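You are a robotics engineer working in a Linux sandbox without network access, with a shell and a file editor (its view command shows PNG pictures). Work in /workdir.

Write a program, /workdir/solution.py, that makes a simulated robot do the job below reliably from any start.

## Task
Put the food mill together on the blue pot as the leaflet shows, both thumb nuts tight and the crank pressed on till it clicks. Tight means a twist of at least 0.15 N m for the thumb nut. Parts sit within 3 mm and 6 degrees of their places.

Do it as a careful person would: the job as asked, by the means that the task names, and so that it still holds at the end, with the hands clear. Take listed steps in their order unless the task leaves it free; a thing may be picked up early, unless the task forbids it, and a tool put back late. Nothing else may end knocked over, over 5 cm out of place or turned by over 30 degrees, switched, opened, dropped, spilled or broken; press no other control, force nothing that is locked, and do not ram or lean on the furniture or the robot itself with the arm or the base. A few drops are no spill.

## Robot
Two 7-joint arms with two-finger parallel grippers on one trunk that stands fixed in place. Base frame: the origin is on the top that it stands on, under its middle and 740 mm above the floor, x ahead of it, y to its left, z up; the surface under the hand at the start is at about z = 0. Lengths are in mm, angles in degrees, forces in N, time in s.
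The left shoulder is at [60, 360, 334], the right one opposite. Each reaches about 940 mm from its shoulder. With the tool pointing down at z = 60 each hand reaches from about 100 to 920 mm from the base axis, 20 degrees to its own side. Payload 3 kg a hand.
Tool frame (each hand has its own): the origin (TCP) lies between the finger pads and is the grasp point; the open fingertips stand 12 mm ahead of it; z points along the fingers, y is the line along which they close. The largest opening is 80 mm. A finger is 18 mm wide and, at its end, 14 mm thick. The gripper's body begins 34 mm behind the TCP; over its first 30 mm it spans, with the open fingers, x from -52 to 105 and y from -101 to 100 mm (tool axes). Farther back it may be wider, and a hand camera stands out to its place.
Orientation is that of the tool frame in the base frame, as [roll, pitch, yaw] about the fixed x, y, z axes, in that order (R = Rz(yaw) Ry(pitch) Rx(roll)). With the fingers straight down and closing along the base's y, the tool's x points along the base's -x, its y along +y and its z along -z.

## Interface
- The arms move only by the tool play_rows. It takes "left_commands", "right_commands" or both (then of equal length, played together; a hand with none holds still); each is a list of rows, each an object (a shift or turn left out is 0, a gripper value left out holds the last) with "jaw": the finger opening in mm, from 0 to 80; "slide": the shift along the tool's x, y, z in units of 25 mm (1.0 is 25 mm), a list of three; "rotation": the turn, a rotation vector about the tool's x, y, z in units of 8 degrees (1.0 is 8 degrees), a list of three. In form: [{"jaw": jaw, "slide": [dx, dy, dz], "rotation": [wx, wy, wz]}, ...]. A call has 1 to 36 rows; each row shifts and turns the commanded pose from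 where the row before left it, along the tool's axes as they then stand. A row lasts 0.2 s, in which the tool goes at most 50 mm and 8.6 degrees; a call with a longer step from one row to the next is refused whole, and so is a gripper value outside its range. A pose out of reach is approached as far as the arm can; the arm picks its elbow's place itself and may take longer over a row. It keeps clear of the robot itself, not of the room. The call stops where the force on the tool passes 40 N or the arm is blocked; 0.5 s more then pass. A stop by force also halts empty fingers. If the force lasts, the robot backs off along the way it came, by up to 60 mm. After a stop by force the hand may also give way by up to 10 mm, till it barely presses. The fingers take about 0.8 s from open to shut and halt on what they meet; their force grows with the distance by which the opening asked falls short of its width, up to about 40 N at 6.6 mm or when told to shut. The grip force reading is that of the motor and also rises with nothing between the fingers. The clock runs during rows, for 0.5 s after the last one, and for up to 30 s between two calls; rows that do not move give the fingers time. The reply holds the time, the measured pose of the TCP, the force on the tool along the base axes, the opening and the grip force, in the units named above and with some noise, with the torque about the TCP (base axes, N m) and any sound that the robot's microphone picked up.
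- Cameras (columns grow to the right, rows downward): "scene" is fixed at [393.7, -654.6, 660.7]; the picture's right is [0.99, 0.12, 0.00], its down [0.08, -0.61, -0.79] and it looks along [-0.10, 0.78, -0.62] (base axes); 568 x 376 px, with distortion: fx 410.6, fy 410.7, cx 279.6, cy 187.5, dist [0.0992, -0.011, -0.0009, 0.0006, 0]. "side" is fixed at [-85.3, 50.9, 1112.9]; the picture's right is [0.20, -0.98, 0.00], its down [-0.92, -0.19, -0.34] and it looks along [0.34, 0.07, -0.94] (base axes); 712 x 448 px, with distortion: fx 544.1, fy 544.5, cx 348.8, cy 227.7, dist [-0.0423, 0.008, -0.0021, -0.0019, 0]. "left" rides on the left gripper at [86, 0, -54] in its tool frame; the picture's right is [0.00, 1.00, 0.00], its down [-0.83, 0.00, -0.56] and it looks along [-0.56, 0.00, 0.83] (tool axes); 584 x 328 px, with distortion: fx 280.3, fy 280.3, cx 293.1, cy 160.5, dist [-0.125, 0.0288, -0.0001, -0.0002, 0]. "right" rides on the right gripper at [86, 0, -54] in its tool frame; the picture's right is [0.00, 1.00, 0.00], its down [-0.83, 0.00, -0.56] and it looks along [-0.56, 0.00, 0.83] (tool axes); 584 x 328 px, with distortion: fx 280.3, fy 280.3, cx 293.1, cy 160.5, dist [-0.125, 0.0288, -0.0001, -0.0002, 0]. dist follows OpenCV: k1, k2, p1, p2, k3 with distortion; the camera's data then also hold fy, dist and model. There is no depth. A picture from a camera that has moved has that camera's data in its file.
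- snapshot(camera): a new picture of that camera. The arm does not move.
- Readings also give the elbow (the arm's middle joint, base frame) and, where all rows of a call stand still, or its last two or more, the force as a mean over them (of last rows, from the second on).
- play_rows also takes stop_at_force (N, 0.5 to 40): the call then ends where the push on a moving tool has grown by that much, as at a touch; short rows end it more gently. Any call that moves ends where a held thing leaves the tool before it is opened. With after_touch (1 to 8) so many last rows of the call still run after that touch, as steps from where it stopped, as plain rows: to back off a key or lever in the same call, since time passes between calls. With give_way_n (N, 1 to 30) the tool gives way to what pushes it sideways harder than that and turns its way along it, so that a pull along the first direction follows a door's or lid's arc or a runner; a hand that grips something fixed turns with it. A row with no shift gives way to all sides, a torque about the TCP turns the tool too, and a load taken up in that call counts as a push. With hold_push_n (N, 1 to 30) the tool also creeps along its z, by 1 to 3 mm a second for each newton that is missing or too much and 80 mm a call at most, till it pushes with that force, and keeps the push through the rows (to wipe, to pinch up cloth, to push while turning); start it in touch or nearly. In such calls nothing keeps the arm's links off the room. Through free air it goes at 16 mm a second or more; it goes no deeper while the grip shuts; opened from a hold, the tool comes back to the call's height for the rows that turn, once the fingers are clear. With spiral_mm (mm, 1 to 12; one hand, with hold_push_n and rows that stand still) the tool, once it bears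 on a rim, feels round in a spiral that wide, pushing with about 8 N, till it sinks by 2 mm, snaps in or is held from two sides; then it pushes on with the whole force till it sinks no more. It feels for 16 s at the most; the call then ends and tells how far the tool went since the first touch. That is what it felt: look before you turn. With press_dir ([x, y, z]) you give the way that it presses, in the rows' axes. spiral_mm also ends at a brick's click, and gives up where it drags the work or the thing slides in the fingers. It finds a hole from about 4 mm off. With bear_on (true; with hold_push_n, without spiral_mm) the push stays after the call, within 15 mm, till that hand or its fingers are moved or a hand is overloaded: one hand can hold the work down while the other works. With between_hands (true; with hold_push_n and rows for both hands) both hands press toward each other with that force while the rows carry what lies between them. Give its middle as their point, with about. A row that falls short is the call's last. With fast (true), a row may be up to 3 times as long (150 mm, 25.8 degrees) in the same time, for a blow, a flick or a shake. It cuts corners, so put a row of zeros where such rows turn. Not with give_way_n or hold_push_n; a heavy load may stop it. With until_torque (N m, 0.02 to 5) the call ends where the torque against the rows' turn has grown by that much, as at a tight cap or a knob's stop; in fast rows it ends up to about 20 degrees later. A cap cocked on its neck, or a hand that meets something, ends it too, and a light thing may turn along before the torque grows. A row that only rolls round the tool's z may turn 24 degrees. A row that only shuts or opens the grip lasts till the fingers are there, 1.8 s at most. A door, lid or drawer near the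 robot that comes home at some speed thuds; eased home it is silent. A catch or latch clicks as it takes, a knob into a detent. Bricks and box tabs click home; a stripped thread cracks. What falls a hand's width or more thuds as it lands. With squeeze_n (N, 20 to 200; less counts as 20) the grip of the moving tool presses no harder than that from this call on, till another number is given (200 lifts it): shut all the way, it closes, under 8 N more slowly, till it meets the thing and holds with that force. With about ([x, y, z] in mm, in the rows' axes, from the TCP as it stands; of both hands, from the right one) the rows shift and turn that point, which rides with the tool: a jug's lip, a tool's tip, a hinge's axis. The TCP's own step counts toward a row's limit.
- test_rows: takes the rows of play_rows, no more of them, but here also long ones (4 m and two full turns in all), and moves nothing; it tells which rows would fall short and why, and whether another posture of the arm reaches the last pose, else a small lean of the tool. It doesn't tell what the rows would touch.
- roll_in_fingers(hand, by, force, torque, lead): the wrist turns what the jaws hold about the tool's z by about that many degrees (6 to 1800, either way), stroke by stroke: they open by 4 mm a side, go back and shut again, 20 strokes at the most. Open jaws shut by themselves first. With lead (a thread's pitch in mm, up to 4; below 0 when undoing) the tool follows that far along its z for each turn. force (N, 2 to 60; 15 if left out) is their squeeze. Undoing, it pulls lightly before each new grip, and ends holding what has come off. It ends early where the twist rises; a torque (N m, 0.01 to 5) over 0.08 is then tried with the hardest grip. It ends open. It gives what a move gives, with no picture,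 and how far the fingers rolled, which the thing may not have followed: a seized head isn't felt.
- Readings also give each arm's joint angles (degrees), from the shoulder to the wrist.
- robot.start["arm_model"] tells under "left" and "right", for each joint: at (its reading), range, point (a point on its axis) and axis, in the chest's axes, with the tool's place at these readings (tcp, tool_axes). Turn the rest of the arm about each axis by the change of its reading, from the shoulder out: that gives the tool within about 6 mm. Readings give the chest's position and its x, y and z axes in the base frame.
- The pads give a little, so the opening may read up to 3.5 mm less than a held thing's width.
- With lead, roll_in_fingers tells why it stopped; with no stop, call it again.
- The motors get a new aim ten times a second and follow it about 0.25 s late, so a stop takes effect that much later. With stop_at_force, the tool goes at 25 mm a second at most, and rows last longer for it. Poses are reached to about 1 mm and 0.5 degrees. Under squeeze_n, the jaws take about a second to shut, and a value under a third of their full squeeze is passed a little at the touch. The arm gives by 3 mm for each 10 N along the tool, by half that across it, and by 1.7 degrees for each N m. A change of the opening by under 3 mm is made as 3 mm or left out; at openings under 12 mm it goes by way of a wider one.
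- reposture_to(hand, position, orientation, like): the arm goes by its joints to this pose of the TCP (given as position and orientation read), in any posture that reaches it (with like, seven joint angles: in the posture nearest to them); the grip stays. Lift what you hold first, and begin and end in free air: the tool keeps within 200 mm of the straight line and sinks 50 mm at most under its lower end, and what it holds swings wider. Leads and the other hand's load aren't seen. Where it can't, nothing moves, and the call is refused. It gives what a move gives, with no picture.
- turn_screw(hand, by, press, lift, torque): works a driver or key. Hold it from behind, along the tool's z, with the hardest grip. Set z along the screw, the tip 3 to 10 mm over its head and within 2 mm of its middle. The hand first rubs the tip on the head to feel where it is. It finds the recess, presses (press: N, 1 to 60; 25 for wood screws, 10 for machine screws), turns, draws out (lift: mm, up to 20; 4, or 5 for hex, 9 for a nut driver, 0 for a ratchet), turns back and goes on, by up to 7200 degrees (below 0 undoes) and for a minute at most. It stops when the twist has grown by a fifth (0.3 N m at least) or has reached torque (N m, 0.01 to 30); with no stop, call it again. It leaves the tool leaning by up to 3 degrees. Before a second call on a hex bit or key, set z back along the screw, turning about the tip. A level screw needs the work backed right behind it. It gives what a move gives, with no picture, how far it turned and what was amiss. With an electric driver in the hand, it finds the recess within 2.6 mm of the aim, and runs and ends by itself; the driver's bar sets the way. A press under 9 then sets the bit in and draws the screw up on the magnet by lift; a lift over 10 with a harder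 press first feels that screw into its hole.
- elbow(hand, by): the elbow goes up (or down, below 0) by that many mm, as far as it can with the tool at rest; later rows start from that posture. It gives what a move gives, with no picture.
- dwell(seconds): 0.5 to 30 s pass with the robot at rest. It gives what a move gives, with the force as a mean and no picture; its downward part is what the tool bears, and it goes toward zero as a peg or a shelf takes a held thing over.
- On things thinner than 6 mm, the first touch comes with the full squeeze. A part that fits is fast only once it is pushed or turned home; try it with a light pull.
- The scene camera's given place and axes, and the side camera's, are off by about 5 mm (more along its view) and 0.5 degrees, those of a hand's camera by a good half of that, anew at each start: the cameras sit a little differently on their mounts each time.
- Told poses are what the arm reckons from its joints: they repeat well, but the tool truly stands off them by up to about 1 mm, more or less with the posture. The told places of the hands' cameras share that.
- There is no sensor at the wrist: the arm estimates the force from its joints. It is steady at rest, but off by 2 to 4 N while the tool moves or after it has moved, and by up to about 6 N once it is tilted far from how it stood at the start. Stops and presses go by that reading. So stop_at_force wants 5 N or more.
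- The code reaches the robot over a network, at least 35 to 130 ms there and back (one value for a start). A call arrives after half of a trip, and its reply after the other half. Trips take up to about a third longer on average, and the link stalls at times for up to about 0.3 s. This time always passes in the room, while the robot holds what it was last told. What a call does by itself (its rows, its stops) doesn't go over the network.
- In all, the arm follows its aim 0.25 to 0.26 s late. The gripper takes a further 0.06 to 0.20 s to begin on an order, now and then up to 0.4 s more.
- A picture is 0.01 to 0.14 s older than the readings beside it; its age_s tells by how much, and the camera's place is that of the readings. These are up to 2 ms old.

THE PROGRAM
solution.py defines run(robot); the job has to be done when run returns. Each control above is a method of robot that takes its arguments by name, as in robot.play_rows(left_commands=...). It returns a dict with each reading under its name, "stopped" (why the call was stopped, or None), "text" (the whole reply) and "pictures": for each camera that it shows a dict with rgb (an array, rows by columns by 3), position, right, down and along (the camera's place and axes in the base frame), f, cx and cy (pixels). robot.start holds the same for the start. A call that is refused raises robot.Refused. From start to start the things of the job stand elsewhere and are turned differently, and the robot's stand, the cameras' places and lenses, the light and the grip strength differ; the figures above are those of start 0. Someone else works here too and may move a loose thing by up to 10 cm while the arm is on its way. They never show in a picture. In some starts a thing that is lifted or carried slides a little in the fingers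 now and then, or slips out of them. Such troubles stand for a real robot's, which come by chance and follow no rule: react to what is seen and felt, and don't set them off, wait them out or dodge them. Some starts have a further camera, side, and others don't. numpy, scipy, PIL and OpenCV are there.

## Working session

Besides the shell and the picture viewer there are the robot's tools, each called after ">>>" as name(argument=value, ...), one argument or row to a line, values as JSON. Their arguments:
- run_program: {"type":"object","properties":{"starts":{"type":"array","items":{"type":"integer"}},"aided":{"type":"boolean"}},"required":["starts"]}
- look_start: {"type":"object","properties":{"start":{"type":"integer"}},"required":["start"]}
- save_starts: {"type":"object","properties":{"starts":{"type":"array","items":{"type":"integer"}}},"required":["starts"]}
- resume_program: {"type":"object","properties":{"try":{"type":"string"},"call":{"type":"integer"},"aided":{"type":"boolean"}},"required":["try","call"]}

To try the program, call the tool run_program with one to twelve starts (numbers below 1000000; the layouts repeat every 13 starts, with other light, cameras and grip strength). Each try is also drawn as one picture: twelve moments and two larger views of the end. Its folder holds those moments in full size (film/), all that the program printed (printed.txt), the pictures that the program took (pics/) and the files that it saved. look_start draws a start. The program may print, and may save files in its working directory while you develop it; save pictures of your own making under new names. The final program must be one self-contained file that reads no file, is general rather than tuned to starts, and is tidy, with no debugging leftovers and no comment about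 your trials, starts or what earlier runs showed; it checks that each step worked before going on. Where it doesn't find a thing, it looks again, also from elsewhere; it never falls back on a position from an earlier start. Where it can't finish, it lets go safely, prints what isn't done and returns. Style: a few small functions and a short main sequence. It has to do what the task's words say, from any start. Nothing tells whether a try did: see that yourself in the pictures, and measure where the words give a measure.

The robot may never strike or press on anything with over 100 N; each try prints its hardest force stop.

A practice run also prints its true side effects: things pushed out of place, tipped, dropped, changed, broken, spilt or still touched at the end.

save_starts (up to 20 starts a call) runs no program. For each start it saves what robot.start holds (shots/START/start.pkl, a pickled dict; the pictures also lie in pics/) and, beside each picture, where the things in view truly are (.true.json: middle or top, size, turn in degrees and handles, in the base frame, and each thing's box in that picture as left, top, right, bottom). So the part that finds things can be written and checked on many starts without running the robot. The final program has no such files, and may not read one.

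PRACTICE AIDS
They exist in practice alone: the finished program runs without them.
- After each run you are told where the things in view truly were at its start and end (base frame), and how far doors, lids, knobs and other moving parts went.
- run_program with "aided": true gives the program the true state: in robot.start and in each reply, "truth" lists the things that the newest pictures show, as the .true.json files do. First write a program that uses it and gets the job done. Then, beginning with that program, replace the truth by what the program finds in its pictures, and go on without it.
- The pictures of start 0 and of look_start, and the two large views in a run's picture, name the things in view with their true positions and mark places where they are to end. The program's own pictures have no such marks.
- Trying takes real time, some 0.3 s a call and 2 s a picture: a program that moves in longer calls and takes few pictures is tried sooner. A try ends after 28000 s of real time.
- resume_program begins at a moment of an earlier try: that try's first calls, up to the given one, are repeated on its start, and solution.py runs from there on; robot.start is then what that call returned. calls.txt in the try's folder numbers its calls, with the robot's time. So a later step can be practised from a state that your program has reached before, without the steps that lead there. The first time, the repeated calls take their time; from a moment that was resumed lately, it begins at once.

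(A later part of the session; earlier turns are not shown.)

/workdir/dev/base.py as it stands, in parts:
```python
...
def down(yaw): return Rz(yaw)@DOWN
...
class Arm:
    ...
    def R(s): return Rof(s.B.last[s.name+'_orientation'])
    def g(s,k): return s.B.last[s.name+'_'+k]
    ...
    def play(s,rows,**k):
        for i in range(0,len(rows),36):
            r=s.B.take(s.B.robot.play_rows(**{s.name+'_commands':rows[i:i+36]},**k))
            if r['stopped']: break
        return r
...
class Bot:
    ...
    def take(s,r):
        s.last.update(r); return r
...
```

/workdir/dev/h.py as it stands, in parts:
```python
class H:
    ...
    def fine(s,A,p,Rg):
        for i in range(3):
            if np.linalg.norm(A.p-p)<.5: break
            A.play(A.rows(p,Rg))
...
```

>>> resume_program(
  try="011_start1",
  call=117,
  aided=true,
)

```text
start 1: the program ran to its end; ended at 189 s after 25 calls; force stops 0; side effects: mill nut1 is still touched; picture: runs/012_start1/film.png
truly, at the start (base frame, mm): enamel pot middle [405.0, 168.0, 45.0], turned -77.0 degrees; mill bowl middle [305.0, 513.0, 48.0], turned 21.0 degrees; sieve disc middle [158.0, -7.0, 10.0], turned -74.0 degrees; mill paddle middle [244.0, -284.0, 52.0], turned 62.0 degrees; spacer sleeve middle [299.0, -46.0, 8.0], turned -23.0 degrees; cross bar middle [416.0, -89.0, 18.0], turned -79.0 degrees; thumb nut middle [202.0, 157.0, 8.0], turned -1.0 degrees; thumb nut middle [494.0, -4.0, 8.0], turned 20.0 degrees; mill crank middle [304.0, -183.0, 10.0], turned 0.0 degrees; leaflet middle [689.0, 239.0, 133.0], turned -83.0 degrees; bar rest middle [416.0, -89.0, 7.0], turned -79.0 degrees
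truly, at the end (base frame, mm): enamel pot middle [405.0, 168.0, 45.0], turned -77.0 degrees; mill bowl middle [405.0, 167.0, 108.0], turned -77.0 degrees; sieve disc middle [404.0, 168.0, 73.0], turned -74.0 degrees; mill paddle middle [401.0, 169.0, 120.0], turned -171.0 degrees; spacer sleeve middle [404.0, 168.0, 126.0], turned -27.0 degrees; cross bar middle [404.0, 167.0, 139.0], turned -77.0 degrees; thumb nut middle [202.0, 157.0, 8.0], turned -1.0 degrees; thumb nut middle [426.0, 72.0, 157.0], turned -120.0 degrees; mill crank middle [304.0, -183.0, 10.0], turned 0.0 degrees; bar rest middle [416.0, -89.0, 7.0], turned -79.0 degrees; leaflet middle [689.0, 239.0, 133.0], turned -83.0 degrees
0])]
fine [426.7  71.7 162.1] [179.7, 0.0, 171.7] j7 67.1 op 25.0 F [-0.1, 0.18, 0.38] T [-0.07, -0.01, 0.1] 174.6 
fine [426.7  71.7 162.1] [179.7, 0.0, 169.7] j7 69.0 op 25.0 F [-0.49, 0.01, 0.11] T [0.0, 0.05, -0.03] 175.8 
  TRUE [('mill bowl', [405.0, 167.0, 108.0], -77.0, 0, [60.0, 155.0]), ('thumb nut', [202.0, 157.0, 8.0], -1.0, 0, [0.0, 16.0]), ('thumb nut', [426.0, 72.0, 157.0], -100.0, 0, [149.0, 165.0])]
fine [426.7  71.7 162.1] [179.7, 0.0, 167.5] j7 71.1 op 25.0 F [-0.64, 0.56, 0.25] T [-0.05, 0.07, 0.01] 177.1 
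fine [426.7  71.7 162.1] [179.7, 0.0, 165.7] j7 72.8 op 25.0 F [-0.86, 0.94, 0.23] T [-0.19, 0.02, 0.16] 178.3 
  TRUE [('mill bowl', [405.0, 167.0, 108.0], -77.0, 0, [60.0, 155.0]), ('thumb nut', [202.0, 157.0, 8.0], -1.0, 0, [0.0, 16.0]), ('thumb nut', [426.0, 72.0, 157.0], -104.0, 0, [149.0, 165.0])]
fine [426.7  71.7 162.1] [179.7, 0.0, 163.9] j7 74.5 op 25.0 F [0.24, 0.64, -0.04] T [-0.13, 0.03, 0.19] 179.6 
fine [426.7  71.7 162.1] [179.7, 0.0, 161.8] j7 76.5 op 25.0 F [1.12, 0.18, 0.39] T [-0.1, 0.26, 0.08] 180.8 
  TRUE [('mill bowl', [405.0, 167.0, 108.0], -77.0, 0, [60.0, 155.0]), ('thumb nut', [202.0, 157.0, 8.0], -1.0, 0, [0.0, 16.0]), ('thumb nut', [426.0, 72.0, 157.0], -108.0, 0, [149.0, 165.0])]
fine [426.6  71.6 162.1] [179.8, 0.0, 159.6] j7 78.6 op 25.0 F [0.3, 0.35, -0.15] T [-0.08, 0.1, 0.1] 182.1 
fine [426.6  71.6 162.1] [179.8, 0.0, 157.7] j7 80.3 op 25.0 F [0.02, 1.18, -0.03] T [-0.02, 0.16, 0.18] 183.4 
  TRUE [('mill bowl', [405.0, 167.0, 108.0], -77.0, 0, [60.0, 155.0]), ('thumb nut', [202.0, 157.0, 8.0], -1.0, 0, [0.0, 16.0]), ('thumb nut', [426.0, 72.0, 157.0], -112.0, 0, [149.0, 165.0])]
fine [426.6  71.6 162.1] [179.8, 0.0, 155.9] j7 82.1 op 25.0 F [-0.36, 0.89, -0.31] T [-0.18, 0.09, 0.09] 184.7 
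fine [426.6  71.6 162.1] [179.8, 0.0, 153.5] j7 84.3 op 25.0 F [1.15, 0.39, -0.45] T [0.01, 0.28, 0.01] 185.9 
  TRUE [('mill bowl', [405.0, 167.0, 108.0], -77.0, 0, [60.0, 155.0]), ('thumb nut', [202.0, 157.0, 8.0], -1.0, 0, [0.0, 16.0]), ('thumb nut', [426.0, 72.0, 157.0], -116.0, 0, [149.0, 165.0])]
fine [426.6  71.6 162.1] [179.8, 0.0, 151.8] j7 85.9 op 25.0 F [0.79, 1.06, -0.47] T [-0.09, 0.23, 0.07] 187.2 
fine [426.6  71.6 162.1] [179.7, 0.0, 149.5] j7 88.1 op 25.0 F [0.61, 1.98, -1.22] T [-0.14, 0.04, 0.03] 188.4 
  TRUE [('mill bowl', [405.0, 167.0, 108.0], -77.0, 0, [60.0, 155.0]), ('thumb nut', [202.0, 157.0, 8.0], -1.0, 0, [0.0, 16.0]), ('thumb nut', [426.0, 72.0, 157.0], -120.0, 0, [149.0, 165.0])]
```

```bash
cd /workdir; head -8 runs/012_start1/printed.txt | cut -c1-400; cat > dev/e8.py <<'EOF'
def run(robot):
    h=H(robot); B=h.B; L,R=B.L,B.R; T,snap,pick,over=h.T,h.snap,h.pick,h.over
    p=R.p.copy(); p[:2]=427,71.5
    def roll(a,step=24,dz=0,**k):
        n=int(np.ceil(abs(a)/step))
        return R.play([{'rotation':[0,0,a/n/8],'slide':[0,0,dz/n/25]}]*n+[{}]*2,**k)
    def st(tag,r): print(tag,R.p,R.g('orientation'),'j7',R.g('joint angles')[6],'op',R.g('opening'),'F',r.get('right_mean force'),'T',R.g('ft_torque'),r['t'],r['stopped'] or '')
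    def TT():
        t=robot.snapshot(camera='scene')['truth']; print('    TRUE',[(x['centre'],x['yaw'],x['foot_top_z']) for x in t if x['name']=='mill bowl' or x['name']=='thumb nut' and x['centre'][2]>50])
    first=True
    for i in range(14):
        if not first:
            R.play([{'jaw':36}]); roll(-a); h.fine(R,p,down(130))
            r=R.play([{'jaw':0}],squeeze_n=20); st('grip',r)
        a=60 if first else 180
        if first: roll(60,dz=60/360); a=177; p[2]-=60/360; first=False; continue
        a=180
        r=roll(a,dz=a/360,until_torque=0.3,step=24 if i<10 else 6); st('roll',r); p[2]-=a/360
        TT()
        if r['stopped']: break
    for i in range(10):
        r=roll(2); st('fine',r); TT()
EOF
cat dev/base.py dev/h.py dev/e8.py > solution.py
```

```text
  TRUE [('enamel pot', [405.0, 168.0, 45.0], -77.0, 0, [0.0, 90.0]), ('mill bowl', [405.0, 168.0, 108.0], -77.0, 0, [60.0, 155.0]), ('cross bar', [404.0, 167.0, 139.0], -77.0, 0, [135.0, 143.0]), ('thumb nut', [202.0, 157.0, 8.0], -1.0, 0, [0.0, 16.0]), ('thumb nut', [426.0, 72.0, 157.0], -77.0, 0, [149.0, 165.0])]
{"right joints allow a turn about the tool's z of": [80.0, -280.0]}
roll [426.7  71.7 162.1] [179.8, 0.0, 178.1] j7 61.1 op 25.0 F None T [0.01, 0.17, 0.05] 170.6 stopped in row 3 (right hand): the torque grew by the amount asked; the commanded pose is now the measured one
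  TRUE [('mill bowl', [405.0, 167.0, 108.0], -77.0, 0, [60.0, 155.0]), ('thumb nut', [202.0, 157.0, 8.0], -1.0, 0, [0.0, 16.0]), ('thumb nut', [426.0, 72.0, 157.0], -92.0, 0, [149.0, 165.0])]
  TRUE [('mill bowl', [405.0, 167.0, 108.0], -77.0, 0, [60.0, 155.0]), ('thumb nut', [202.0, 157.0, 8.0], -1.0, 0, [0.0, 16.0]), ('thumb nut', [426.0, 72.0, 157.0], -92.0, 0, [149.0, 165.0])]
fine [426.7  71.7 162.1] [179.8, 0.0, 175.7] j7 63.4 op 25.0 F [0.54, 0.35, -0.24] T [-0.18, 0.01, -0.01] 172.1 
fine [426.7  71.7 162.1] [179.8, 0.0, 173.7] j7 65.3 op 25.0 F [0.28, 0.01, -0.21] T [-0.13, 0.08, -0.03] 173.3 
  TRUE [('mill bowl', [405.0, 167.0, 108.0], -77.0, 0, [60.0, 155.0]), ('thumb nut', [202.0, 157.0, 8.0], -1.0, 0, [0.0, 16.0]), ('thumb nut', [426.0, 72.0, 157.0], -96.0, 0, [149.0, 165.0])]
```

>>> resume_program(
  try="011_start1",
  call=117,
  aided=true,
)

```text
start 1: the program ran to its end; ended at 193 s after 29 calls; force stops 0; side effects: mill nut1 is still touched; picture: runs/013_start1/film.png
truly, at the start (base frame, mm): enamel pot middle [405.0, 168.0, 45.0], turned -77.0 degrees; mill bowl middle [305.0, 513.0, 48.0], turned 21.0 degrees; sieve disc middle [158.0, -7.0, 10.0], turned -74.0 degrees; mill paddle middle [244.0, -284.0, 52.0], turned 62.0 degrees; spacer sleeve middle [299.0, -46.0, 8.0], turned -23.0 degrees; cross bar middle [416.0, -89.0, 18.0], turned -79.0 degrees; thumb nut middle [202.0, 157.0, 8.0], turned -1.0 degrees; thumb nut middle [494.0, -4.0, 8.0], turned 20.0 degrees; mill crank middle [304.0, -183.0, 10.0], turned 0.0 degrees; leaflet middle [689.0, 239.0, 133.0], turned -83.0 degrees; bar rest middle [416.0, -89.0, 7.0], turned -79.0 degrees
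truly, at the end (base frame, mm): enamel pot middle [405.0, 168.0, 45.0], turned -77.0 degrees; mill bowl middle [405.0, 168.0, 108.0], turned -77.0 degrees; sieve disc middle [404.0, 168.0, 73.0], turned -74.0 degrees; mill paddle middle [401.0, 170.0, 120.0], turned -170.0 degrees; spacer sleeve middle [404.0, 168.0, 126.0], turned -26.0 degrees; cross bar middle [405.0, 167.0, 139.0], turned -77.0 degrees; thumb nut middle [202.0, 157.0, 8.0], turned -1.0 degrees; thumb nut middle [427.0, 72.0, 157.0], turned 155.0 degrees; mill crank middle [304.0, -183.0, 10.0], turned 0.0 degrees; bar rest middle [416.0, -89.0, 7.0], turned -79.0 degrees; leaflet middle [689.0, 239.0, 133.0], turned -83.0 degrees
.21] 178.5 
roll [427.4  72.3 161.5] [179.7, -0.1, -97.9] j7 -16.7 op 25.3 F None T [0.05, 0.07, -0.1] 179.8 stopped in row 3 (right hand): the torque grew by the amount asked; the commanded pose is now the measured one
    TRUE [([405.0, 168.0, 108.0], -77.0, [60.0, 155.0]), ([427.0, 72.0, 157.0], 175.0, [149.0, 165.0])]
fine [427.4  72.3 161.5] [179.7, -0.1, -99.8] j7 -15.0 op 25.3 F [-0.19, 0.56, -0.12] T [-0.05, -0.04, -0.12] 181.2 
    TRUE [([405.0, 168.0, 108.0], -77.0, [60.0, 155.0]), ([427.0, 72.0, 157.0], 174.0, [149.0, 165.0])]
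fine [427.4  72.3 161.5] [179.7, -0.1, -101.8] j7 -13.2 op 25.3 F [-0.18, 1.32, 0.36] T [-0.15, 0.02, -0.08] 182.5 
    TRUE [([405.0, 168.0, 108.0], -77.0, [60.0, 155.0]), ([427.0, 72.0, 157.0], 172.0, [149.0, 165.0])]
fine [427.4  72.3 161.4] [179.7, -0.1, -103.6] j7 -11.6 op 25.3 F [0.29, 1.11, 0.45] T [-0.17, 0.01, 0.02] 183.8 
    TRUE [([405.0, 168.0, 108.0], -77.0, [60.0, 155.0]), ([427.0, 72.0, 157.0], 170.0, [149.0, 165.0])]
fine [427.4  72.3 161.4] [179.7, -0.1, -105.8] j7 -9.6 op 25.3 F [0.56, 1.07, 0.02] T [-0.1, 0.01, -0.19] 185.1 
    TRUE [([405.0, 168.0, 108.0], -77.0, [60.0, 155.0]), ([427.0, 72.0, 157.0], 167.0, [149.0, 165.0])]
fine [427.4  72.3 161.4] [179.7, -0.1, -107.7] j7 -7.9 op 25.3 F [0.85, 0.68, -0.32] T [-0.07, 0.26, 0.13] 186.4 
    TRUE [([405.0, 168.0, 108.0], -77.0, [60.0, 155.0]), ([427.0, 72.0, 157.0], 166.0, [149.0, 165.0])]
fine [427.4  72.3 161.4] [179.7, -0.1, -110.0] j7 -5.8 op 25.3 F [0.61, 0.54, -0.56] T [0.0, 0.2, -0.03] 187.7 
    TRUE [([405.0, 168.0, 108.0], -77.0, [60.0, 155.0]), ([427.0, 72.0, 157.0], 163.0, [149.0, 165.0])]
fine [427.5  72.3 161.4] [179.7, -0.1, -111.7] j7 -4.2 op 25.3 F [0.19, 1.21, -0.15] T [-0.01, 0.05, 0.06] 189.1 
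    TRUE [([405.0, 168.0, 108.0], -77.0, [60.0, 155.0]), ([427.0, 72.0, 157.0], 162.0, [149.0, 165.0])]
fine [427.5  72.3 161.4] [179.7, -0.1, -113.8] j7 -2.4 op 25.3 F [0.27, 1.8, 0.48] T [-0.13, 0.15, 0.01] 190.4 
    TRUE [([405.0, 168.0, 108.0], -77.0, [60.0, 155.0]), ([427.0, 72.0, 157.0], 160.0, [149.0, 165.0])]
fine [427.5  72.3 161.4] [179.7, -0.1, -115.9] j7 -0.4 op 25.3 F [0.17, 0.72, 0.04] T [-0.15, 0.1, 0.06] 191.7 
    TRUE [([405.0, 168.0, 108.0], -77.0, [60.0, 155.0]), ([427.0, 72.0, 157.0], 157.0, [149.0, 165.0])]
fine [427.5  72.3 161.4] [179.7, -0.1, -117.9] j7 1.4 op 25.3 F [0.83, 0.03, -0.31] T [-0.21, 0.1, 0.03] 193.0 
    TRUE [([405.0, 168.0, 108.0], -77.0, [60.0, 155.0]), ([427.0, 72.0, 157.0], 155.0, [149.0, 165.0])]
```

```bash
cd /workdir; cat runs/013_start1/printed.txt | cut -c1-250
```

```text
grip [427.1  72.2 161.6] [179.7, 0.2, -49.9] j7 -60.6 op 25.6 F [0.59, 1.03, -0.36] T [-0.01, 0.08, -0.21] 178.5 
roll [427.4  72.3 161.5] [179.7, -0.1, -97.9] j7 -16.7 op 25.3 F None T [0.05, 0.07, -0.1] 179.8 stopped in row 3 (right hand): the torque grew by the amount asked; the commanded pose is now the measured one
    TRUE [([405.0, 168.0, 108.0], -77.0, [60.0, 155.0]), ([427.0, 72.0, 157.0], 175.0, [149.0, 165.0])]
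fine [427.4  72.3 161.5] [179.7, -0.1, -99.8] j7 -15.0 op 25.3 F [-0.19, 0.56, -0.12] T [-0.05, -0.04, -0.12] 181.2 
    TRUE [([405.0, 168.0, 108.0], -77.0, [60.0, 155.0]), ([427.0, 72.0, 157.0], 174.0, [149.0, 165.0])]
fine [427.4  72.3 161.5] [179.7, -0.1, -101.8] j7 -13.2 op 25.3 F [-0.18, 1.32, 0.36] T [-0.15, 0.02, -0.08] 182.5 
    TRUE [([405.0, 168.0, 108.0], -77.0, [60.0, 155.0]), ([427.0, 72.0, 157.0], 172.0, [149.0, 165.0])]
fine [427.4  72.3 161.4] [179.7, -0.1, -103.6] j7 -11.6 op 25.3 F [0.29, 1.11, 0.45] T [-0.17, 0.01, 0.02] 183.8 
    TRUE [([405.0, 168.0, 108.0], -77.0, [60.0, 155.0]), ([427.0, 72.0, 157.0], 170.0, [149.0, 165.0])]
fine [427.4  72.3 161.4] [179.7, -0.1, -105.8] j7 -9.6 op 25.3 F [0.56, 1.07, 0.02] T [-0.1, 0.01, -0.19] 185.1 
    TRUE [([405.0, 168.0, 108.0], -77.0, [60.0, 155.0]), ([427.0, 72.0, 157.0], 167.0, [149.0, 165.0])]
fine [427.4  72.3 161.4] [179.7, -0.1, -107.7] j7 -7.9 op 25.3 F [0.85, 0.68, -0.32] T [-0.07, 0.26, 0.13] 186.4 
    TRUE [([405.0, 168.0, 108.0], -77.0, [60.0, 155.0]), ([427.0, 72.0, 157.0], 166.0, [149.0, 165.0])]
fine [427.4  72.3 161.4] [179.7, -0.1, -110.0] j7 -5.8 op 25.3 F [0.61, 0.54, -0.56] T [0.0, 0.2, -0.03] 187.7 
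    TRUE [([405.0, 168.0, 108.0], -77.0, [60.0, 155.0]), ([427.0, 72.0, 157.0], 163.0, [149.0, 165.0])]
fine [427.5  72.3 161.4] [179.7, -0.1, -111.7] j7 -4.2 op 25.3 F [0.19, 1.21, -0.15] T [-0.01, 0.05, 0.06] 189.1 
    TRUE [([405.0, 168.0, 108.0], -77.0, [60.0, 155.0]), ([427.0, 72.0, 157.0], 162.0, [149.0, 165.0])]
fine [427.5  72.3 161.4] [179.7, -0.1, -113.8] j7 -2.4 op 25.3 F [0.27, 1.8, 0.48] T [-0.13, 0.15, 0.01] 190.4 
    TRUE [([405.0, 168.0, 108.0], -77.0, [60.0, 155.0]), ([427.0, 72.0, 157.0], 160.0, [149.0, 165.0])]
fine [427.5  72.3 161.4] [179.7, -0.1, -115.9] j7 -0.4 op 25.3 F [0.17, 0.72, 0.04] T [-0.15, 0.1, 0.06] 191.7 
    TRUE [([405.0, 168.0, 108.0], -77.0, [60.0, 155.0]), ([427.0, 72.0, 157.0], 157.0, [149.0, 165.0])]
fine [427.5  72.3 161.4] [179.7, -0.1, -117.9] j7 1.4 op 25.3 F [0.83, 0.03, -0.31] T [-0.21, 0.1, 0.03] 193.0 
    TRUE [([405.0, 168.0, 108.0], -77.0, [60.0, 155.0]), ([427.0, 72.0, 157.0], 155.0, [149.0, 165.0])]
```

```bash
cd /workdir; cat > dev/e8.py <<'EOF'
def run(robot):
    h=H(robot); B=h.B; L,R=B.L,B.R; T,snap,pick,over=h.T,h.snap,h.pick,h.over
    def st(tag,r): print(tag,R.p,R.g('orientation'),'j7',R.g('joint angles')[6],'op',R.g('opening'),'F',r.get('right_mean force'),'T',R.g('ft_torque'),r['t'],r.get('fingers rolled'),r.get('strokes'),r['stopped'] or '')
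    def TT():
        t=robot.snapshot(camera='scene')['truth']; print('    TRUE',[(x['centre'],x['yaw'],x['foot_top_z']) for x in t if x['name']=='mill bowl' or x['name']=='thumb nut' and x['centre'][2]>50])
    for i in range(4):
        r=B.take(robot.roll_in_fingers(hand='right',by=1800,force=15,lead=1.0)); st('roll',r); TT()
        if r['stopped']: break
    print(list(r))
    for tq in (0.07,.1,.15,.2,.25,.3,.4,.5):
        r=B.take(robot.roll_in_fingers(hand='right',by=90,force=15,lead=1.0,torque=tq)); st(f'tq {tq}',r); TT()
EOF
cat dev/base.py dev/h.py dev/e8.py > solution.py
```

```text
(no output)
```

>>> resume_program(
  try="011_start1",
  call=117,
  aided=true,
)

```text
start 1: the program ran to its end; ended at 441 s after 22 calls; force stops 0; side effects: none; picture: runs/014_start1/film.png
truly, at the start (base frame, mm): enamel pot middle [405.0, 168.0, 45.0], turned -77.0 degrees; mill bowl middle [305.0, 513.0, 48.0], turned 21.0 degrees; sieve disc middle [158.0, -7.0, 10.0], turned -74.0 degrees; mill paddle middle [244.0, -284.0, 52.0], turned 62.0 degrees; spacer sleeve middle [299.0, -46.0, 8.0], turned -23.0 degrees; cross bar middle [416.0, -89.0, 18.0], turned -79.0 degrees; thumb nut middle [202.0, 157.0, 8.0], turned -1.0 degrees; thumb nut middle [494.0, -4.0, 8.0], turned 20.0 degrees; mill crank middle [304.0, -183.0, 10.0], turned 0.0 degrees; leaflet middle [689.0, 239.0, 133.0], turned -83.0 degrees; bar rest middle [416.0, -89.0, 7.0], turned -79.0 degrees
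truly, at the end (base frame, mm): enamel pot middle [401.0, 180.0, 45.0], turned -80.0 degrees; mill bowl middle [400.0, 181.0, 108.0], turned -92.0 degrees; sieve disc middle [401.0, 180.0, 73.0], turned -90.0 degrees; mill paddle middle [399.0, 182.0, 120.0], turned 173.0 degrees; spacer sleeve middle [400.0, 180.0, 126.0], turned -41.0 degrees; cross bar middle [400.0, 181.0, 139.0], turned -92.0 degrees; thumb nut middle [202.0, 157.0, 8.0], turned -1.0 degrees; thumb nut middle [396.0, 83.0, 151.0], turned -111.0 degrees; mill crank middle [304.0, -183.0, 10.0], turned 0.0 degrees; bar rest middle [416.0, -89.0, 7.0], turned -79.0 degrees; leaflet middle [689.0, 239.0, 133.0], turned -83.0 degrees
 'left_opening', 'left_grip_force', 'left_joint angles', 'left_elbow', 'right_position', 'right_orientation', 'right_contact_force', 'right_mean force', 'right_ft_torque', 'right_opening', 'right_grip_force', 'right_joint angles', 'right_elbow', 'chest position', 'chest axes', 'fingers rolled', 'strokes', 'truth', 'pictures']
tq 0.07 [427.2  70.8 155.8] [180.0, -0.6, 36.6] j7 -147.2 op 39.4 F [0.77, 0.66, 0.05] T [-0.05, 0.14, -0.04] 365.8 0.0 2 the twist at the wrist rose to the torque asked for
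    TRUE [([404.0, 165.0, 108.0], -77.0, [60.0, 155.0]), ([426.0, 70.0, 151.0], -90.0, [143.0, 159.0])]
tq 0.1 [426.4  71.2 156. ] [-179.8, -0.6, 11.9] j7 -124.6 op 39.4 F [0.37, 1.26, -0.48] T [-0.09, 0.15, -0.1] 379.1 21.0 2 the twist at the wrist rose to the torque asked for
    TRUE [([407.0, 167.0, 108.0], -81.0, [60.0, 155.0]), ([422.0, 71.0, 151.0], -95.0, [143.0, 159.0])]
tq 0.15 [426.3  71.4 155.8] [-180.0, -0.6, 8.7] j7 -121.5 op 38.4 F [-0.13, 0.51, 0.0] T [-0.24, -0.1, 0.08] 391.3 2.0 2 the twist at the wrist rose to the torque asked for
    TRUE [([407.0, 168.0, 108.0], -82.0, [60.0, 155.0]), ([421.0, 71.0, 151.0], -99.0, [143.0, 159.0])]
tq 0.2 [426.4  71.5 155.8] [-180.0, -0.6, 6.6] j7 -119.6 op 38.4 F [0.33, 0.47, -0.74] T [-0.08, 0.14, -0.06] 403.5 2.0 2 the twist at the wrist rose to the torque asked for
    TRUE [([406.0, 168.0, 108.0], -82.0, [60.0, 155.0]), ([419.0, 71.0, 151.0], -100.0, [143.0, 159.0])]
tq 0.25 [416.3  71.2 157.1] [179.8, -0.5, -4.5] j7 -109.0 op 38.4 F [0.71, 0.56, -1.23] T [-0.14, 0.14, 0.15] 418.7 42.0 2 the twist at the wrist rose to the torque asked for
    TRUE [([402.0, 171.0, 108.0], -89.0, [60.0, 155.0]), ([404.0, 73.0, 151.0], -107.0, [143.0, 159.0])]
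tq 0.3 [416.8  66.  155.2] [179.3, -0.8, -32.7] j7 -83.1 op 0.0 F [0.36, 0.95, -0.35] T [-0.36, -0.07, -0.02] 436.1 21.0 1 the grip shut on nothing
    TRUE [([400.0, 181.0, 108.0], -92.0, [60.0, 155.0]), ([396.0, 83.0, 151.0], -111.0, [143.0, 159.0])]
tq 0.4 [416.8  66.  155.2] [179.3, -0.8, -32.7] j7 -83.1 op 0.0 F [0.22, 1.13, -0.39] T [-0.38, -0.05, -0.01] 438.3 0.0 0 the jaws are shut, and hold nothing
    TRUE [([400.0, 181.0, 108.0], -92.0, [60.0, 155.0]), ([396.0, 83.0, 151.0], -111.0, [143.0, 159.0])]
tq 0.5 [416.8  66.  155.2] [179.3, -0.8, -32.7] j7 -83.1 op 0.0 F [0.27, 1.17, -0.41] T [-0.37, -0.06, -0.02] 440.5 0.0 0 the jaws are shut, and hold nothing
    TRUE [([400.0, 181.0, 108.0], -92.0, [60.0, 155.0]), ([396.0, 83.0, 151.0], -111.0, [143.0, 159.0])]
```

```bash
cd /workdir; cat runs/014_start1/printed.txt | cut -c1-250
```

```text
roll [426.7  69.9 160.4] [179.2, 0.3, 132.4] j7 101.0 op 39.4 F [0.94, 0.14, 0.42] T [0.06, 0.09, 0.04] 230.3 960.0 6 
    TRUE [([405.0, 166.0, 108.0], -78.0, [60.0, 155.0]), ([426.0, 70.0, 154.0], 44.0, [146.0, 162.0])]
roll [427.4  70.  157.8] [179.9, 0.2, 132.2] j7 100.0 op 40.6 F [0.04, 0.74, 0.08] T [-0.16, 0.13, -0.05] 292.4 900.0 6 
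    TRUE [([406.0, 166.0, 108.0], -77.0, [60.0, 155.0]), ([427.0, 70.0, 152.0], -135.0, [144.0, 160.0])]
roll [427.2  70.6 156. ] [-180.0, -0.6, 36.3] j7 -146.9 op 40.0 F [-0.27, 1.52, 0.58] T [-0.23, 0.05, -0.06] 353.7 396.0 7 it turns too hard, or the strokes slip, at about 0.48 N m
    TRUE [([404.0, 165.0, 108.0], -77.0, [60.0, 155.0]), ([426.0, 70.0, 151.0], -90.0, [143.0, 159.0])]
['stopped', 'text', 't', 'left_position', 'left_orientation', 'left_contact_force', 'left_mean force', 'left_ft_torque', 'left_opening', 'left_grip_force', 'left_joint angles', 'left_elbow', 'right_position', 'right_orientation', 'right_contact_force
tq 0.07 [427.2  70.8 155.8] [180.0, -0.6, 36.6] j7 -147.2 op 39.4 F [0.77, 0.66, 0.05] T [-0.05, 0.14, -0.04] 365.8 0.0 2 the twist at the wrist rose to the torque asked for
    TRUE [([404.0, 165.0, 108.0], -77.0, [60.0, 155.0]), ([426.0, 70.0, 151.0], -90.0, [143.0, 159.0])]
tq 0.1 [426.4  71.2 156. ] [-179.8, -0.6, 11.9] j7 -124.6 op 39.4 F [0.37, 1.26, -0.48] T [-0.09, 0.15, -0.1] 379.1 21.0 2 the twist at the wrist rose to the torque asked for
    TRUE [([407.0, 167.0, 108.0], -81.0, [60.0, 155.0]), ([422.0, 71.0, 151.0], -95.0, [143.0, 159.0])]
tq 0.15 [426.3  71.4 155.8] [-180.0, -0.6, 8.7] j7 -121.5 op 38.4 F [-0.13, 0.51, 0.0] T [-0.24, -0.1, 0.08] 391.3 2.0 2 the twist at the wrist rose to the torque asked for
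    TRUE [([407.0, 168.0, 108.0], -82.0, [60.0, 155.0]), ([421.0, 71.0, 151.0], -99.0, [143.0, 159.0])]
tq 0.2 [426.4  71.5 155.8] [-180.0, -0.6, 6.6] j7 -119.6 op 38.4 F [0.33, 0.47, -0.74] T [-0.08, 0.14, -0.06] 403.5 2.0 2 the twist at the wrist rose to the torque asked for
    TRUE [([406.0, 168.0, 108.0], -82.0, [60.0, 155.0]), ([419.0, 71.0, 151.0], -100.0, [143.0, 159.0])]
tq 0.25 [416.3  71.2 157.1] [179.8, -0.5, -4.5] j7 -109.0 op 38.4 F [0.71, 0.56, -1.23] T [-0.14, 0.14, 0.15] 418.7 42.0 2 the twist at the wrist rose to the torque asked for
    TRUE [([402.0, 171.0, 108.0], -89.0, [60.0, 155.0]), ([404.0, 73.0, 151.0], -107.0, [143.0, 159.0])]
tq 0.3 [416.8  66.  155.2] [179.3, -0.8, -32.7] j7 -83.1 op 0.0 F [0.36, 0.95, -0.35] T [-0.36, -0.07, -0.02] 436.1 21.0 1 the grip shut on nothing
    TRUE [([400.0, 181.0, 108.0], -92.0, [60.0, 155.0]), ([396.0, 83.0, 151.0], -111.0, [143.0, 159.0])]
tq 0.4 [416.8  66.  155.2] [179.3, -0.8, -32.7] j7 -83.1 op 0.0 F [0.22, 1.13, -0.39] T [-0.38, -0.05, -0.01] 438.3 0.0 0 the jaws are shut, and hold nothing
    TRUE [([400.0, 181.0, 108.0], -92.0, [60.0, 155.0]), ([396.0, 83.0, 151.0], -111.0, [143.0, 159.0])]
tq 0.5 [416.8  66.  155.2] [179.3, -0.8, -32.7] j7 -83.1 op 0.0 F [0.27, 1.17, -0.41] T [-0.37, -0.06, -0.02] 440.5 0.0 0 the jaws are shut, and hold nothing
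    TRUE [([400.0, 181.0, 108.0], -92.0, [60.0, 155.0]), ([396.0, 83.0, 151.0], -111.0, [143.0, 159.0])]
```

```bash
cd /workdir; cat > dev/e8.py <<'EOF'
def run(robot):
    h=H(robot); B=h.B; L,R=B.L,B.R; T,snap,pick,over=h.T,h.snap,h.pick,h.over
    p=R.p.copy(); p[:2]=427,72
    def roll(a,step=24,dz=0,still=2,**k):
        n=int(np.ceil(abs(a)/step))
        return R.play([{'rotation':[0,0,a/n/8],'slide':[0,0,dz/n/25]}]*n+[{}]*still,**k)
    def st(tag,r): print(tag,R.p,R.g('orientation'),'j7',R.g('joint angles')[6],'op',R.g('opening'),'F',r.get('right_mean force'),'T',R.g('ft_torque'),r['t'],r['stopped'] or '',end='')
    def TT():
        t=robot.snapshot(camera='scene')['truth']; print('    TRUE',[(x['centre'][:2],x['yaw'],x['foot_top_z'][0]) for x in t if x['name'] in('mill bowl','enamel pot') or x['name']=='thumb nut' and x['centre'][2]>50])
    r=roll(60,dz=60/360); p[2]-=60/360
    for i in range(9):
        a=230 if i<8 else 200
        R.play([{'jaw':36}]); roll(-a); Rg=down(np.degrees(np.arctan2(-R.R[1,0],-R.R[0,0]))); h.fine(R,p,Rg)
        r=R.play([{'jaw':0}],squeeze_n=20)
        r=roll(a,dz=a/360); st('roll',r); p[2]-=a/360
        TT()
    R.play([{'jaw':36}]); roll(-150); h.fine(R,p,down(np.degrees(np.arctan2(-R.R[1,0],-R.R[0,0])))); r=R.play([{'jaw':0}],squeeze_n=200); st('grip',r); TT()
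    r=roll(30); st('pre',r); TT()
    for i in range(36):
        r=roll(2,still=0); st('fine',r); TT()
    r=R.play([{'jaw':36}]); st('open',r); TT()
EOF
cat dev/base.py dev/h.py dev/e8.py > solution.py
```

```text
(no output)
```

>>> resume_program(
  try="011_start1",
  call=117,
  aided=true,
)

```text
start 1: the program ran to its end; ended at 308 s after 150 calls; force stops 0; side effects: none; picture: runs/015_start1/film.png
truly, at the start (base frame, mm): enamel pot middle [405.0, 168.0, 45.0], turned -77.0 degrees; mill bowl middle [305.0, 513.0, 48.0], turned 21.0 degrees; sieve disc middle [158.0, -7.0, 10.0], turned -74.0 degrees; mill paddle middle [244.0, -284.0, 52.0], turned 62.0 degrees; spacer sleeve middle [299.0, -46.0, 8.0], turned -23.0 degrees; cross bar middle [416.0, -89.0, 18.0], turned -79.0 degrees; thumb nut middle [202.0, 157.0, 8.0], turned -1.0 degrees; thumb nut middle [494.0, -4.0, 8.0], turned 20.0 degrees; mill crank middle [304.0, -183.0, 10.0], turned 0.0 degrees; leaflet middle [689.0, 239.0, 133.0], turned -83.0 degrees; bar rest middle [416.0, -89.0, 7.0], turned -79.0 degrees
truly, at the end (base frame, mm): enamel pot middle [405.0, 168.0, 45.0], turned -77.0 degrees; mill bowl middle [408.0, 168.0, 108.0], turned -79.0 degrees; sieve disc middle [407.0, 168.0, 73.0], turned -76.0 degrees; mill paddle middle [404.0, 170.0, 120.0], turned -173.0 degrees; spacer sleeve middle [407.0, 168.0, 126.0], turned -29.0 degrees; cross bar middle [407.0, 167.0, 139.0], turned -79.0 degrees; thumb nut middle [202.0, 157.0, 8.0], turned -1.0 degrees; thumb nut middle [426.0, 72.0, 151.0], turned -104.0 degrees; mill crank middle [304.0, -183.0, 10.0], turned 0.0 degrees; bar rest middle [416.0, -89.0, 7.0], turned -79.0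 degrees; leaflet middle [689.0, 239.0, 133.0], turned -83.0 degrees
5.0, 168.0], -77.0, 0.0), ([408.0, 169.0], -79.0, 60.0), ([427.0, 72.0], -85.0, 143.0)]
fine [426.4  72.  156.3] [180.0, -0.2, -157.8] j7 37.2 op 24.3 F None T [0.23, 0.2, 0.06] 297.9     TRUE [([405.0, 168.0], -77.0, 0.0), ([408.0, 169.0], -79.0, 60.0), ([427.0, 72.0], -87.0, 143.0)]
fine [426.4  72.  156.3] [-180.0, -0.2, -159.9] j7 39.2 op 24.3 F None T [-0.28, 0.0, 0.16] 298.8     TRUE [([405.0, 168.0], -77.0, 0.0), ([408.0, 169.0], -79.0, 60.0), ([427.0, 72.0], -89.0, 143.0)]
fine [426.6  72.  156.3] [-180.0, -0.3, -161.7] j7 40.8 op 24.3 F None T [-0.15, -0.11, -0.01] 299.7     TRUE [([405.0, 168.0], -77.0, 0.0), ([408.0, 168.0], -79.0, 60.0), ([427.0, 72.0], -90.0, 143.0)]
fine [426.4  71.9 156.3] [180.0, -0.3, -163.8] j7 42.8 op 24.3 F None T [0.02, 0.27, 0.14] 300.6     TRUE [([405.0, 168.0], -77.0, 0.0), ([408.0, 168.0], -79.0, 60.0), ([427.0, 72.0], -92.0, 143.0)]
fine [426.5  71.9 156.3] [180.0, -0.3, -165.7] j7 44.5 op 24.3 F None T [-0.19, 0.03, 0.27] 301.5     TRUE [([405.0, 168.0], -77.0, 0.0), ([408.0, 168.0], -79.0, 60.0), ([427.0, 72.0], -94.0, 143.0)]
fine [426.   71.9 156.4] [180.0, 0.1, -167.8] j7 46.8 op 24.3 F None T [-0.29, 0.04, 0.41] 302.5     TRUE [([405.0, 168.0], -77.0, 0.0), ([408.0, 168.0], -79.0, 60.0), ([426.0, 72.0], -95.0, 143.0)]
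fine [426.3  71.9 156.4] [180.0, 0.1, -169.5] j7 48.4 op 24.3 F None T [-0.33, 0.25, 0.33] 303.4     TRUE [([405.0, 168.0], -77.0, 0.0), ([408.0, 168.0], -79.0, 60.0), ([426.0, 72.0], -97.0, 143.0)]
fine [426.2  71.8 156.4] [179.9, 0.1, -171.6] j7 50.3 op 24.3 F None T [-0.3, 0.01, 0.37] 304.3     TRUE [([405.0, 168.0], -77.0, 0.0), ([408.0, 168.0], -79.0, 60.0), ([426.0, 72.0], -99.0, 143.0)]
fine [426.3  71.6 156.4] [180.0, 0.1, -173.5] j7 52.1 op 24.3 F None T [-0.3, 0.16, 0.22] 305.2     TRUE [([405.0, 168.0], -77.0, 0.0), ([408.0, 168.0], -79.0, 60.0), ([426.0, 72.0], -100.0, 143.0)]
fine [426.4  71.7 156.4] [180.0, 0.1, -175.6] j7 54.0 op 24.3 F None T [-0.49, 0.2, 0.2] 306.1     TRUE [([405.0, 168.0], -77.0, 0.0), ([408.0, 168.0], -79.0, 60.0), ([426.0, 72.0], -102.0, 143.0)]
fine [426.   71.7 156.4] [180.0, 0.1, -177.7] j7 56.0 op 24.3 F None T [0.0, -0.02, 0.38] 307.0     TRUE [([405.0, 168.0], -77.0, 0.0), ([408.0, 168.0], -79.0, 60.0), ([426.0, 72.0], -104.0, 143.0)]
open [427.1  71.8 156.2] [-180.0, 0.1, -178.3] j7 56.6 op 36.2 F [-1.33, -0.29, -0.37] T [-0.09, -0.01, -0.19] 308.4     TRUE [([405.0, 168.0], -77.0, 0.0), ([408.0, 168.0], -79.0, 60.0), ([426.0, 72.0], -104.0, 143.0)]
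```

```bash
cd /workdir; cat runs/015_start1/printed.txt | cut -c1-250
```

```text
roll [427.9  72.4 161.4] [179.9, 0.0, 132.8] j7 103.6 op 24.6 F [-0.16, 0.11, 1.98] T [-0.01, 0.05, 0.03] 182.0     TRUE [([405.0, 168.0], -77.0, 0.0), ([406.0, 167.0], -77.0, 60.0), ([428.0, 72.0], -8.0, 148.0)]
roll [426.5  70.9 161.3] [180.0, -0.5, 133.4] j7 102.3 op 25.3 F [1.48, -0.89, -0.58] T [-0.02, 0.0, 0.04] 193.2     TRUE [([405.0, 168.0], -77.0, 0.0), ([405.0, 168.0], -78.0, 60.0), ([425.0, 72.0], 122.0, 148.0)]
roll [426.8  72.5 160.5] [179.8, 0.0, 133.0] j7 103.7 op 25.3 F [1.58, 1.37, 2.4] T [0.07, -0.05, -0.16] 204.2     TRUE [([405.0, 168.0], -77.0, 0.0), ([407.0, 167.0], -78.0, 60.0), ([428.0, 72.0], -109.0, 147.0)]
roll [427.2  71.6 160.2] [179.9, 0.0, 133.1] j7 103.4 op 24.6 F [-0.06, -2.57, 3.11] T [-0.2, 0.01, -0.05] 215.1     TRUE [([405.0, 168.0], -77.0, 0.0), ([407.0, 169.0], -79.0, 60.0), ([426.0, 73.0], 25.0, 146.0)]
roll [426.8  72.  158.7] [179.9, 0.0, 133.1] j7 102.9 op 25.3 F [0.84, 0.72, -0.27] T [0.01, 0.27, 0.02] 224.8     TRUE [([405.0, 168.0], -77.0, 0.0), ([407.0, 168.0], -79.0, 60.0), ([427.0, 72.0], 155.0, 146.0)]
roll [427.1  71.8 158. ] [179.6, 0.0, 133.2] j7 103.2 op 25.0 F [-0.36, 1.12, -0.54] T [-0.24, 0.02, -0.17] 235.9     TRUE [([405.0, 168.0], -77.0, 0.0), ([407.0, 168.0], -78.0, 60.0), ([427.0, 72.0], -76.0, 145.0)]
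roll [426.9  71.7 157.8] [-180.0, 0.3, 132.9] j7 103.0 op 25.0 F [0.27, -1.26, 3.29] T [-0.28, 0.11, 0.0] 246.9     TRUE [([405.0, 168.0], -77.0, 0.0), ([407.0, 168.0], -79.0, 60.0), ([426.0, 72.0], 55.0, 144.0)]
roll [427.2  72.5 157.4] [-179.9, 0.0, 133.5] j7 102.4 op 25.6 F [0.13, -0.2, 2.71] T [-0.05, 0.17, -0.09] 258.2     TRUE [([405.0, 168.0], -77.0, 0.0), ([408.0, 168.0], -78.0, 60.0), ([428.0, 72.0], -175.0, 144.0)]
roll [427.   71.3 156.3] [180.0, -0.2, 133.6] j7 101.5 op 24.6 F [-0.08, -0.23, 0.47] T [-0.06, 0.1, -0.02] 267.1     TRUE [([405.0, 168.0], -77.0, 0.0), ([407.0, 168.0], -79.0, 60.0), ([426.0, 72.0], -11.0, 143.0)]
grip [427.1  71.8 156.5] [179.8, 0.0, -76.3] j7 -37.9 op 24.6 F [0.55, 0.98, -0.77] T [-0.11, 0.03, 0.0] 272.6     TRUE [([405.0, 168.0], -77.0, 0.0), ([407.0, 169.0], -79.0, 60.0), ([427.0, 73.0], -11.0, 143.0)]
pre [426.9  71.8 156.5] [179.7, 0.1, -106.4] j7 -10.6 op 24.6 F [0.15, 0.73, 0.32] T [-0.25, 0.11, 0.03] 274.1     TRUE [([405.0, 168.0], -77.0, 0.0), ([408.0, 169.0], -79.0, 60.0), ([427.0, 73.0], -41.0, 143.0)]
fine [426.9  71.8 156.5] [179.7, 0.1, -108.1] j7 -9.0 op 24.6 F None T [-0.17, 0.15, -0.07] 275.1     TRUE [([405.0, 168.0], -77.0, 0.0), ([408.0, 169.0], -79.0, 60.0), ([427.0, 73.0], -43.0, 143.0)]
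fine [426.9  71.8 156.5] [179.7, 0.1, -110.2] j7 -7.1 op 24.6 F None T [-0.13, 0.23, 0.06] 276.0     TRUE [([405.0, 168.0], -77.0, 0.0), ([408.0, 169.0], -79.0, 60.0), ([427.0, 73.0], -45.0, 143.0)]
fine [426.9  71.8 156.4] [179.7, 0.1, -112.2] j7 -5.2 op 24.6 F None T [-0.1, 0.2, 0.04] 276.9     TRUE [([405.0, 168.0], -77.0, 0.0), ([408.0, 169.0], -79.0, 60.0), ([427.0, 73.0], -47.0, 143.0)]
fine [426.8  71.8 156.4] [179.8, 0.1, -114.4] j7 -3.2 op 24.6 F None T [-0.17, 0.13, -0.05] 277.8     TRUE [([405.0, 168.0], -77.0, 0.0), ([408.0, 169.0], -79.0, 60.0), ([427.0, 73.0], -49.0, 143.0)]
fine [426.8  71.8 156.4] [179.8, 0.1, -116.3] j7 -1.5 op 24.6 F None T [-0.11, 0.22, -0.14] 278.7     TRUE [([405.0, 168.0], -77.0, 0.0), ([408.0, 169.0], -79.0, 60.0), ([427.0, 73.0], -51.0, 143.0)]
fine [426.8  71.8 156.4] [179.8, 0.1, -118.1] j7 0.3 op 24.6 F None T [-0.02, 0.17, -0.17] 279.6     TRUE [([405.0, 168.0], -77.0, 0.0), ([408.0, 169.0], -79.0, 60.0), ([427.0, 73.0], -53.0, 143.0)]
fine [426.8  71.9 156.4] [179.8, 0.1, -120.3] j7 2.3 op 24.6 F None T [0.04, 0.24, -0.17] 280.5     TRUE [([405.0, 168.0], -77.0, 0.0), ([408.0, 169.0], -79.0, 60.0), ([427.0, 73.0], -55.0, 143.0)]
fine [426.7  71.9 156.4] [179.8, 0.1, -122.4] j7 4.2 op 24.6 F None T [-0.05, 0.1, -0.03] 281.5     TRUE [([405.0, 168.0], -77.0, 0.0), ([408.0, 169.0], -79.0, 60.0), ([427.0, 73.0], -57.0, 143.0)]
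fine [426.7  71.9 156.4] [179.8, 0.1, -124.3] j7 5.9 op 24.6 F None T [-0.18, 0.22, 0.05] 282.4     TRUE [([405.0, 168.0], -77.0, 0.0), ([408.0, 169.0], -79.0, 60.0), ([427.0, 73.0], -59.0, 143.0)]
fine [426.7  71.9 156.4] [179.8, 0.1, -126.5] j7 8.0 op 24.6 F None T [-0.02, 0.1, 0.01] 283.3     TRUE [([405.0, 168.0], -77.0, 0.0), ([408.0, 169.0], -79.0, 60.0), ([427.0, 73.0], -61.0, 143.0)]
fine [426.7  71.9 156.4] [179.8, 0.1, -128.3] j7 9.7 op 24.6 F None T [-0.16, 0.06, 0.04] 284.2     TRUE [([405.0, 168.0], -77.0, 0.0), ([408.0, 169.0], -79.0, 60.0), ([427.0, 73.0], -63.0, 143.0)]
fine [426.7  71.9 156.4] [179.8, 0.1, -130.1] j7 11.4 op 24.6 F None T [-0.22, -0.08, -0.17] 285.1     TRUE [([405.0, 168.0], -77.0, 0.0), ([408.0, 169.0], -79.0, 60.0), ([427.0, 73.0], -65.0, 143.0)]
fine [426.7  71.9 156.4] [179.7, 0.1, -132.3] j7 13.3 op 24.6 F None T [-0.22, 0.05, -0.08] 286.0     TRUE [([405.0, 168.0], -77.0, 0.0), ([408.0, 169.0], -79.0, 60.0), ([427.0, 73.0], -67.0, 143.0)]
fine [426.6  72.  156.4] [179.7, 0.1, -134.3] j7 15.2 op 24.6 F None T [-0.11, 0.15, -0.15] 286.9     TRUE [([405.0, 168.0], -77.0, 0.0), ([408.0, 169.0], -79.0, 60.0), ([427.0, 73.0], -69.0, 143.0)]
fine [426.6  72.  156.4] [179.6, 0.0, -136.3] j7 16.9 op 24.6 F None T [-0.19, 0.03, -0.09] 287.9     TRUE [([405.0, 168.0], -77.0, 0.0), ([407.0, 169.0], -79.0, 60.0), ([427.0, 73.0], -71.0, 143.0)]
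fine [426.5  72.  156.4] [179.8, -0.2, -138.4] j7 19.1 op 24.6 F None T [-0.01, 0.16, 0.11] 288.8     TRUE [([405.0, 168.0], -77.0, 0.0), ([407.0, 169.0], -79.0, 60.0), ([427.0, 73.0], -73.0, 143.0)]
fine [426.5  72.  156.4] [179.7, -0.2, -140.2] j7 20.6 op 24.6 F None T [-0.02, 0.11, 0.01] 289.7     TRUE [([405.0, 168.0], -77.0, 0.0), ([407.0, 169.0], -79.0, 60.0), ([427.0, 73.0], -74.0, 143.0)]
fine [426.5  72.  156.4] [179.8, 0.3, -142.3] j7 22.8 op 24.6 F None T [0.06, 0.42, -0.18] 290.6     TRUE [([405.0, 168.0], -77.0, 0.0), ([407.0, 169.0], -79.0, 60.0), ([427.0, 73.0], -76.0, 143.0)]
fine [426.3  71.9 156.6] [179.8, 0.2, -144.3] j7 24.7 op 24.6 F None T [0.0, 0.22, -0.04] 291.5     TRUE [([405.0, 168.0], -77.0, 0.0), ([407.0, 169.0], -79.0, 60.0), ([427.0, 73.0], -78.0, 143.0)]
fine [426.3  72.  156.6] [179.9, 0.3, -146.1] j7 26.5 op 24.6 F None T [-0.02, 0.09, -0.04] 292.4     TRUE [([405.0, 168.0], -77.0, 0.0), ([407.0, 169.0], -79.0, 60.0), ([427.0, 73.0], -78.0, 143.0)]
fine [426.3  72.  156.6] [180.0, -0.1, -148.2] j7 28.3 op 24.3 F None T [-0.19, 0.0, 0.12] 293.3     TRUE [([405.0, 168.0], -77.0, 0.0), ([407.0, 169.0], -79.0, 60.0), ([427.0, 73.0], -78.0, 143.0)]
fine [426.9  72.  156.4] [-180.0, -0.2, -150.1] j7 30.1 op 24.3 F None T [-0.27, 0.01, 0.0] 294.2     TRUE [([405.0, 168.0], -77.0, 0.0), ([408.0, 169.0], -79.0, 60.0), ([427.0, 73.0], -80.0, 143.0)]
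fine [426.8  72.  156.4] [-180.0, -0.2, -152.2] j7 32.0 op 24.3 F None T [0.15, 0.29, 0.02] 295.1     TRUE [([405.0, 168.0], -77.0, 0.0), ([408.0, 169.0], -79.0, 60.0), ([427.0, 73.0], -82.0, 143.0)]
fine [426.7  72.  156.4] [180.0, -0.2, -154.1] j7 33.8 op 24.3 F None T [0.17, 0.21, -0.03] 296.1     TRUE [([405.0, 168.0], -77.0, 0.0), ([408.0, 169.0], -79.0, 60.0), ([427.0, 73.0], -84.0, 143.0)]
fine [426.5  72.  156.3] [180.0, -0.2, -155.9] j7 35.5 op 24.3 F None T [0.05, 0.21, -0.02] 297.0     TRUE [([405.0, 168.0], -77.0, 0.0), ([408.0, 169.0], -79.0, 60.0), ([427.0, 72.0], -85.0, 143.0)]
fine [426.4  72.  156.3] [180.0, -0.2, -157.8] j7 37.2 op 24.3 F None T [0.23, 0.2, 0.06] 297.9     TRUE [([405.0, 168.0], -77.0, 0.0), ([408.0, 169.0], -79.0, 60.0), ([427.0, 72.0], -87.0, 143.0)]
fine [426.4  72.  156.3] [-180.0, -0.2, -159.9] j7 39.2 op 24.3 F None T [-0.28, 0.0, 0.16] 298.8     TRUE [([405.0, 168.0], -77.0, 0.0), ([408.0, 169.0], -79.0, 60.0), ([427.0, 72.0], -89.0, 143.0)]
fine [426.6  72.  156.3] [-180.0, -0.3, -161.7] j7 40.8 op 24.3 F None T [-0.15, -0.11, -0.01] 299.7     TRUE [([405.0, 168.0], -77.0, 0.0), ([408.0, 168.0], -79.0, 60.0), ([427.0, 72.0], -90.0, 143.0)]
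fine [426.4  71.9 156.3] [180.0, -0.3, -163.8] j7 42.8 op 24.3 F None T [0.02, 0.27, 0.14] 300.6     TRUE [([405.0, 168.0], -77.0, 0.0), ([408.0, 168.0], -79.0, 60.0), ([427.0, 72.0], -92.0, 143.0)]
fine [426.5  71.9 156.3] [180.0, -0.3, -165.7] j7 44.5 op 24.3 F None T [-0.19, 0.03, 0.27] 301.5     TRUE [([405.0, 168.0], -77.0, 0.0), ([408.0, 168.0], -79.0, 60.0), ([427.0, 72.0], -94.0, 143.0)]
fine [426.   71.9 156.4] [180.0, 0.1, -167.8] j7 46.8 op 24.3 F None T [-0.29, 0.04, 0.41] 302.5     TRUE [([405.0, 168.0], -77.0, 0.0), ([408.0, 168.0], -79.0, 60.0), ([426.0, 72.0], -95.0, 143.0)]
fine [426.3  71.9 156.4] [180.0, 0.1, -169.5] j7 48.4 op 24.3 F None T [-0.33, 0.25, 0.33] 303.4     TRUE [([405.0, 168.0], -77.0, 0.0), ([408.0, 168.0], -79.0, 60.0), ([426.0, 72.0], -97.0, 143.0)]
fine [426.2  71.8 156.4] [179.9, 0.1, -171.6] j7 50.3 op 24.3 F None T [-0.3, 0.01, 0.37] 304.3     TRUE [([405.0, 168.0], -77.0, 0.0), ([408.0, 168.0], -79.0, 60.0), ([426.0, 72.0], -99.0, 143.0)]
fine [426.3  71.6 156.4] [180.0, 0.1, -173.5] j7 52.1 op 24.3 F None T [-0.3, 0.16, 0.22] 305.2     TRUE [([405.0, 168.0], -77.0, 0.0), ([408.0, 168.0], -79.0, 60.0), ([426.0, 72.0], -100.0, 143.0)]
fine [426.4  71.7 156.4] [180.0, 0.1, -175.6] j7 54.0 op 24.3 F None T [-0.49, 0.2, 0.2] 306.1     TRUE [([405.0, 168.0], -77.0, 0.0), ([408.0, 168.0], -79.0, 60.0), ([426.0, 72.0], -102.0, 143.0)]
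fine [426.   71.7 156.4] [180.0, 0.1, -177.7] j7 56.0 op 24.3 F None T [0.0, -0.02, 0.38] 307.0     TRUE [([405.0, 168.0], -77.0, 0.0), ([408.0, 168.0], -79.0, 60.0), ([426.0, 72.0], -104.0, 143.0)]
open [427.1  71.8 156.2] [-180.0, 0.1, -178.3] j7 56.6 op 36.2 F [-1.33, -0.29, -0.37] T [-0.09, -0.01, -0.19] 308.4     TRUE [([405.0, 168.0], -77.0, 0.0), ([408.0, 168.0], -79.0, 60.0), ([426.0, 72.0], -104.0, 143.0)]
```

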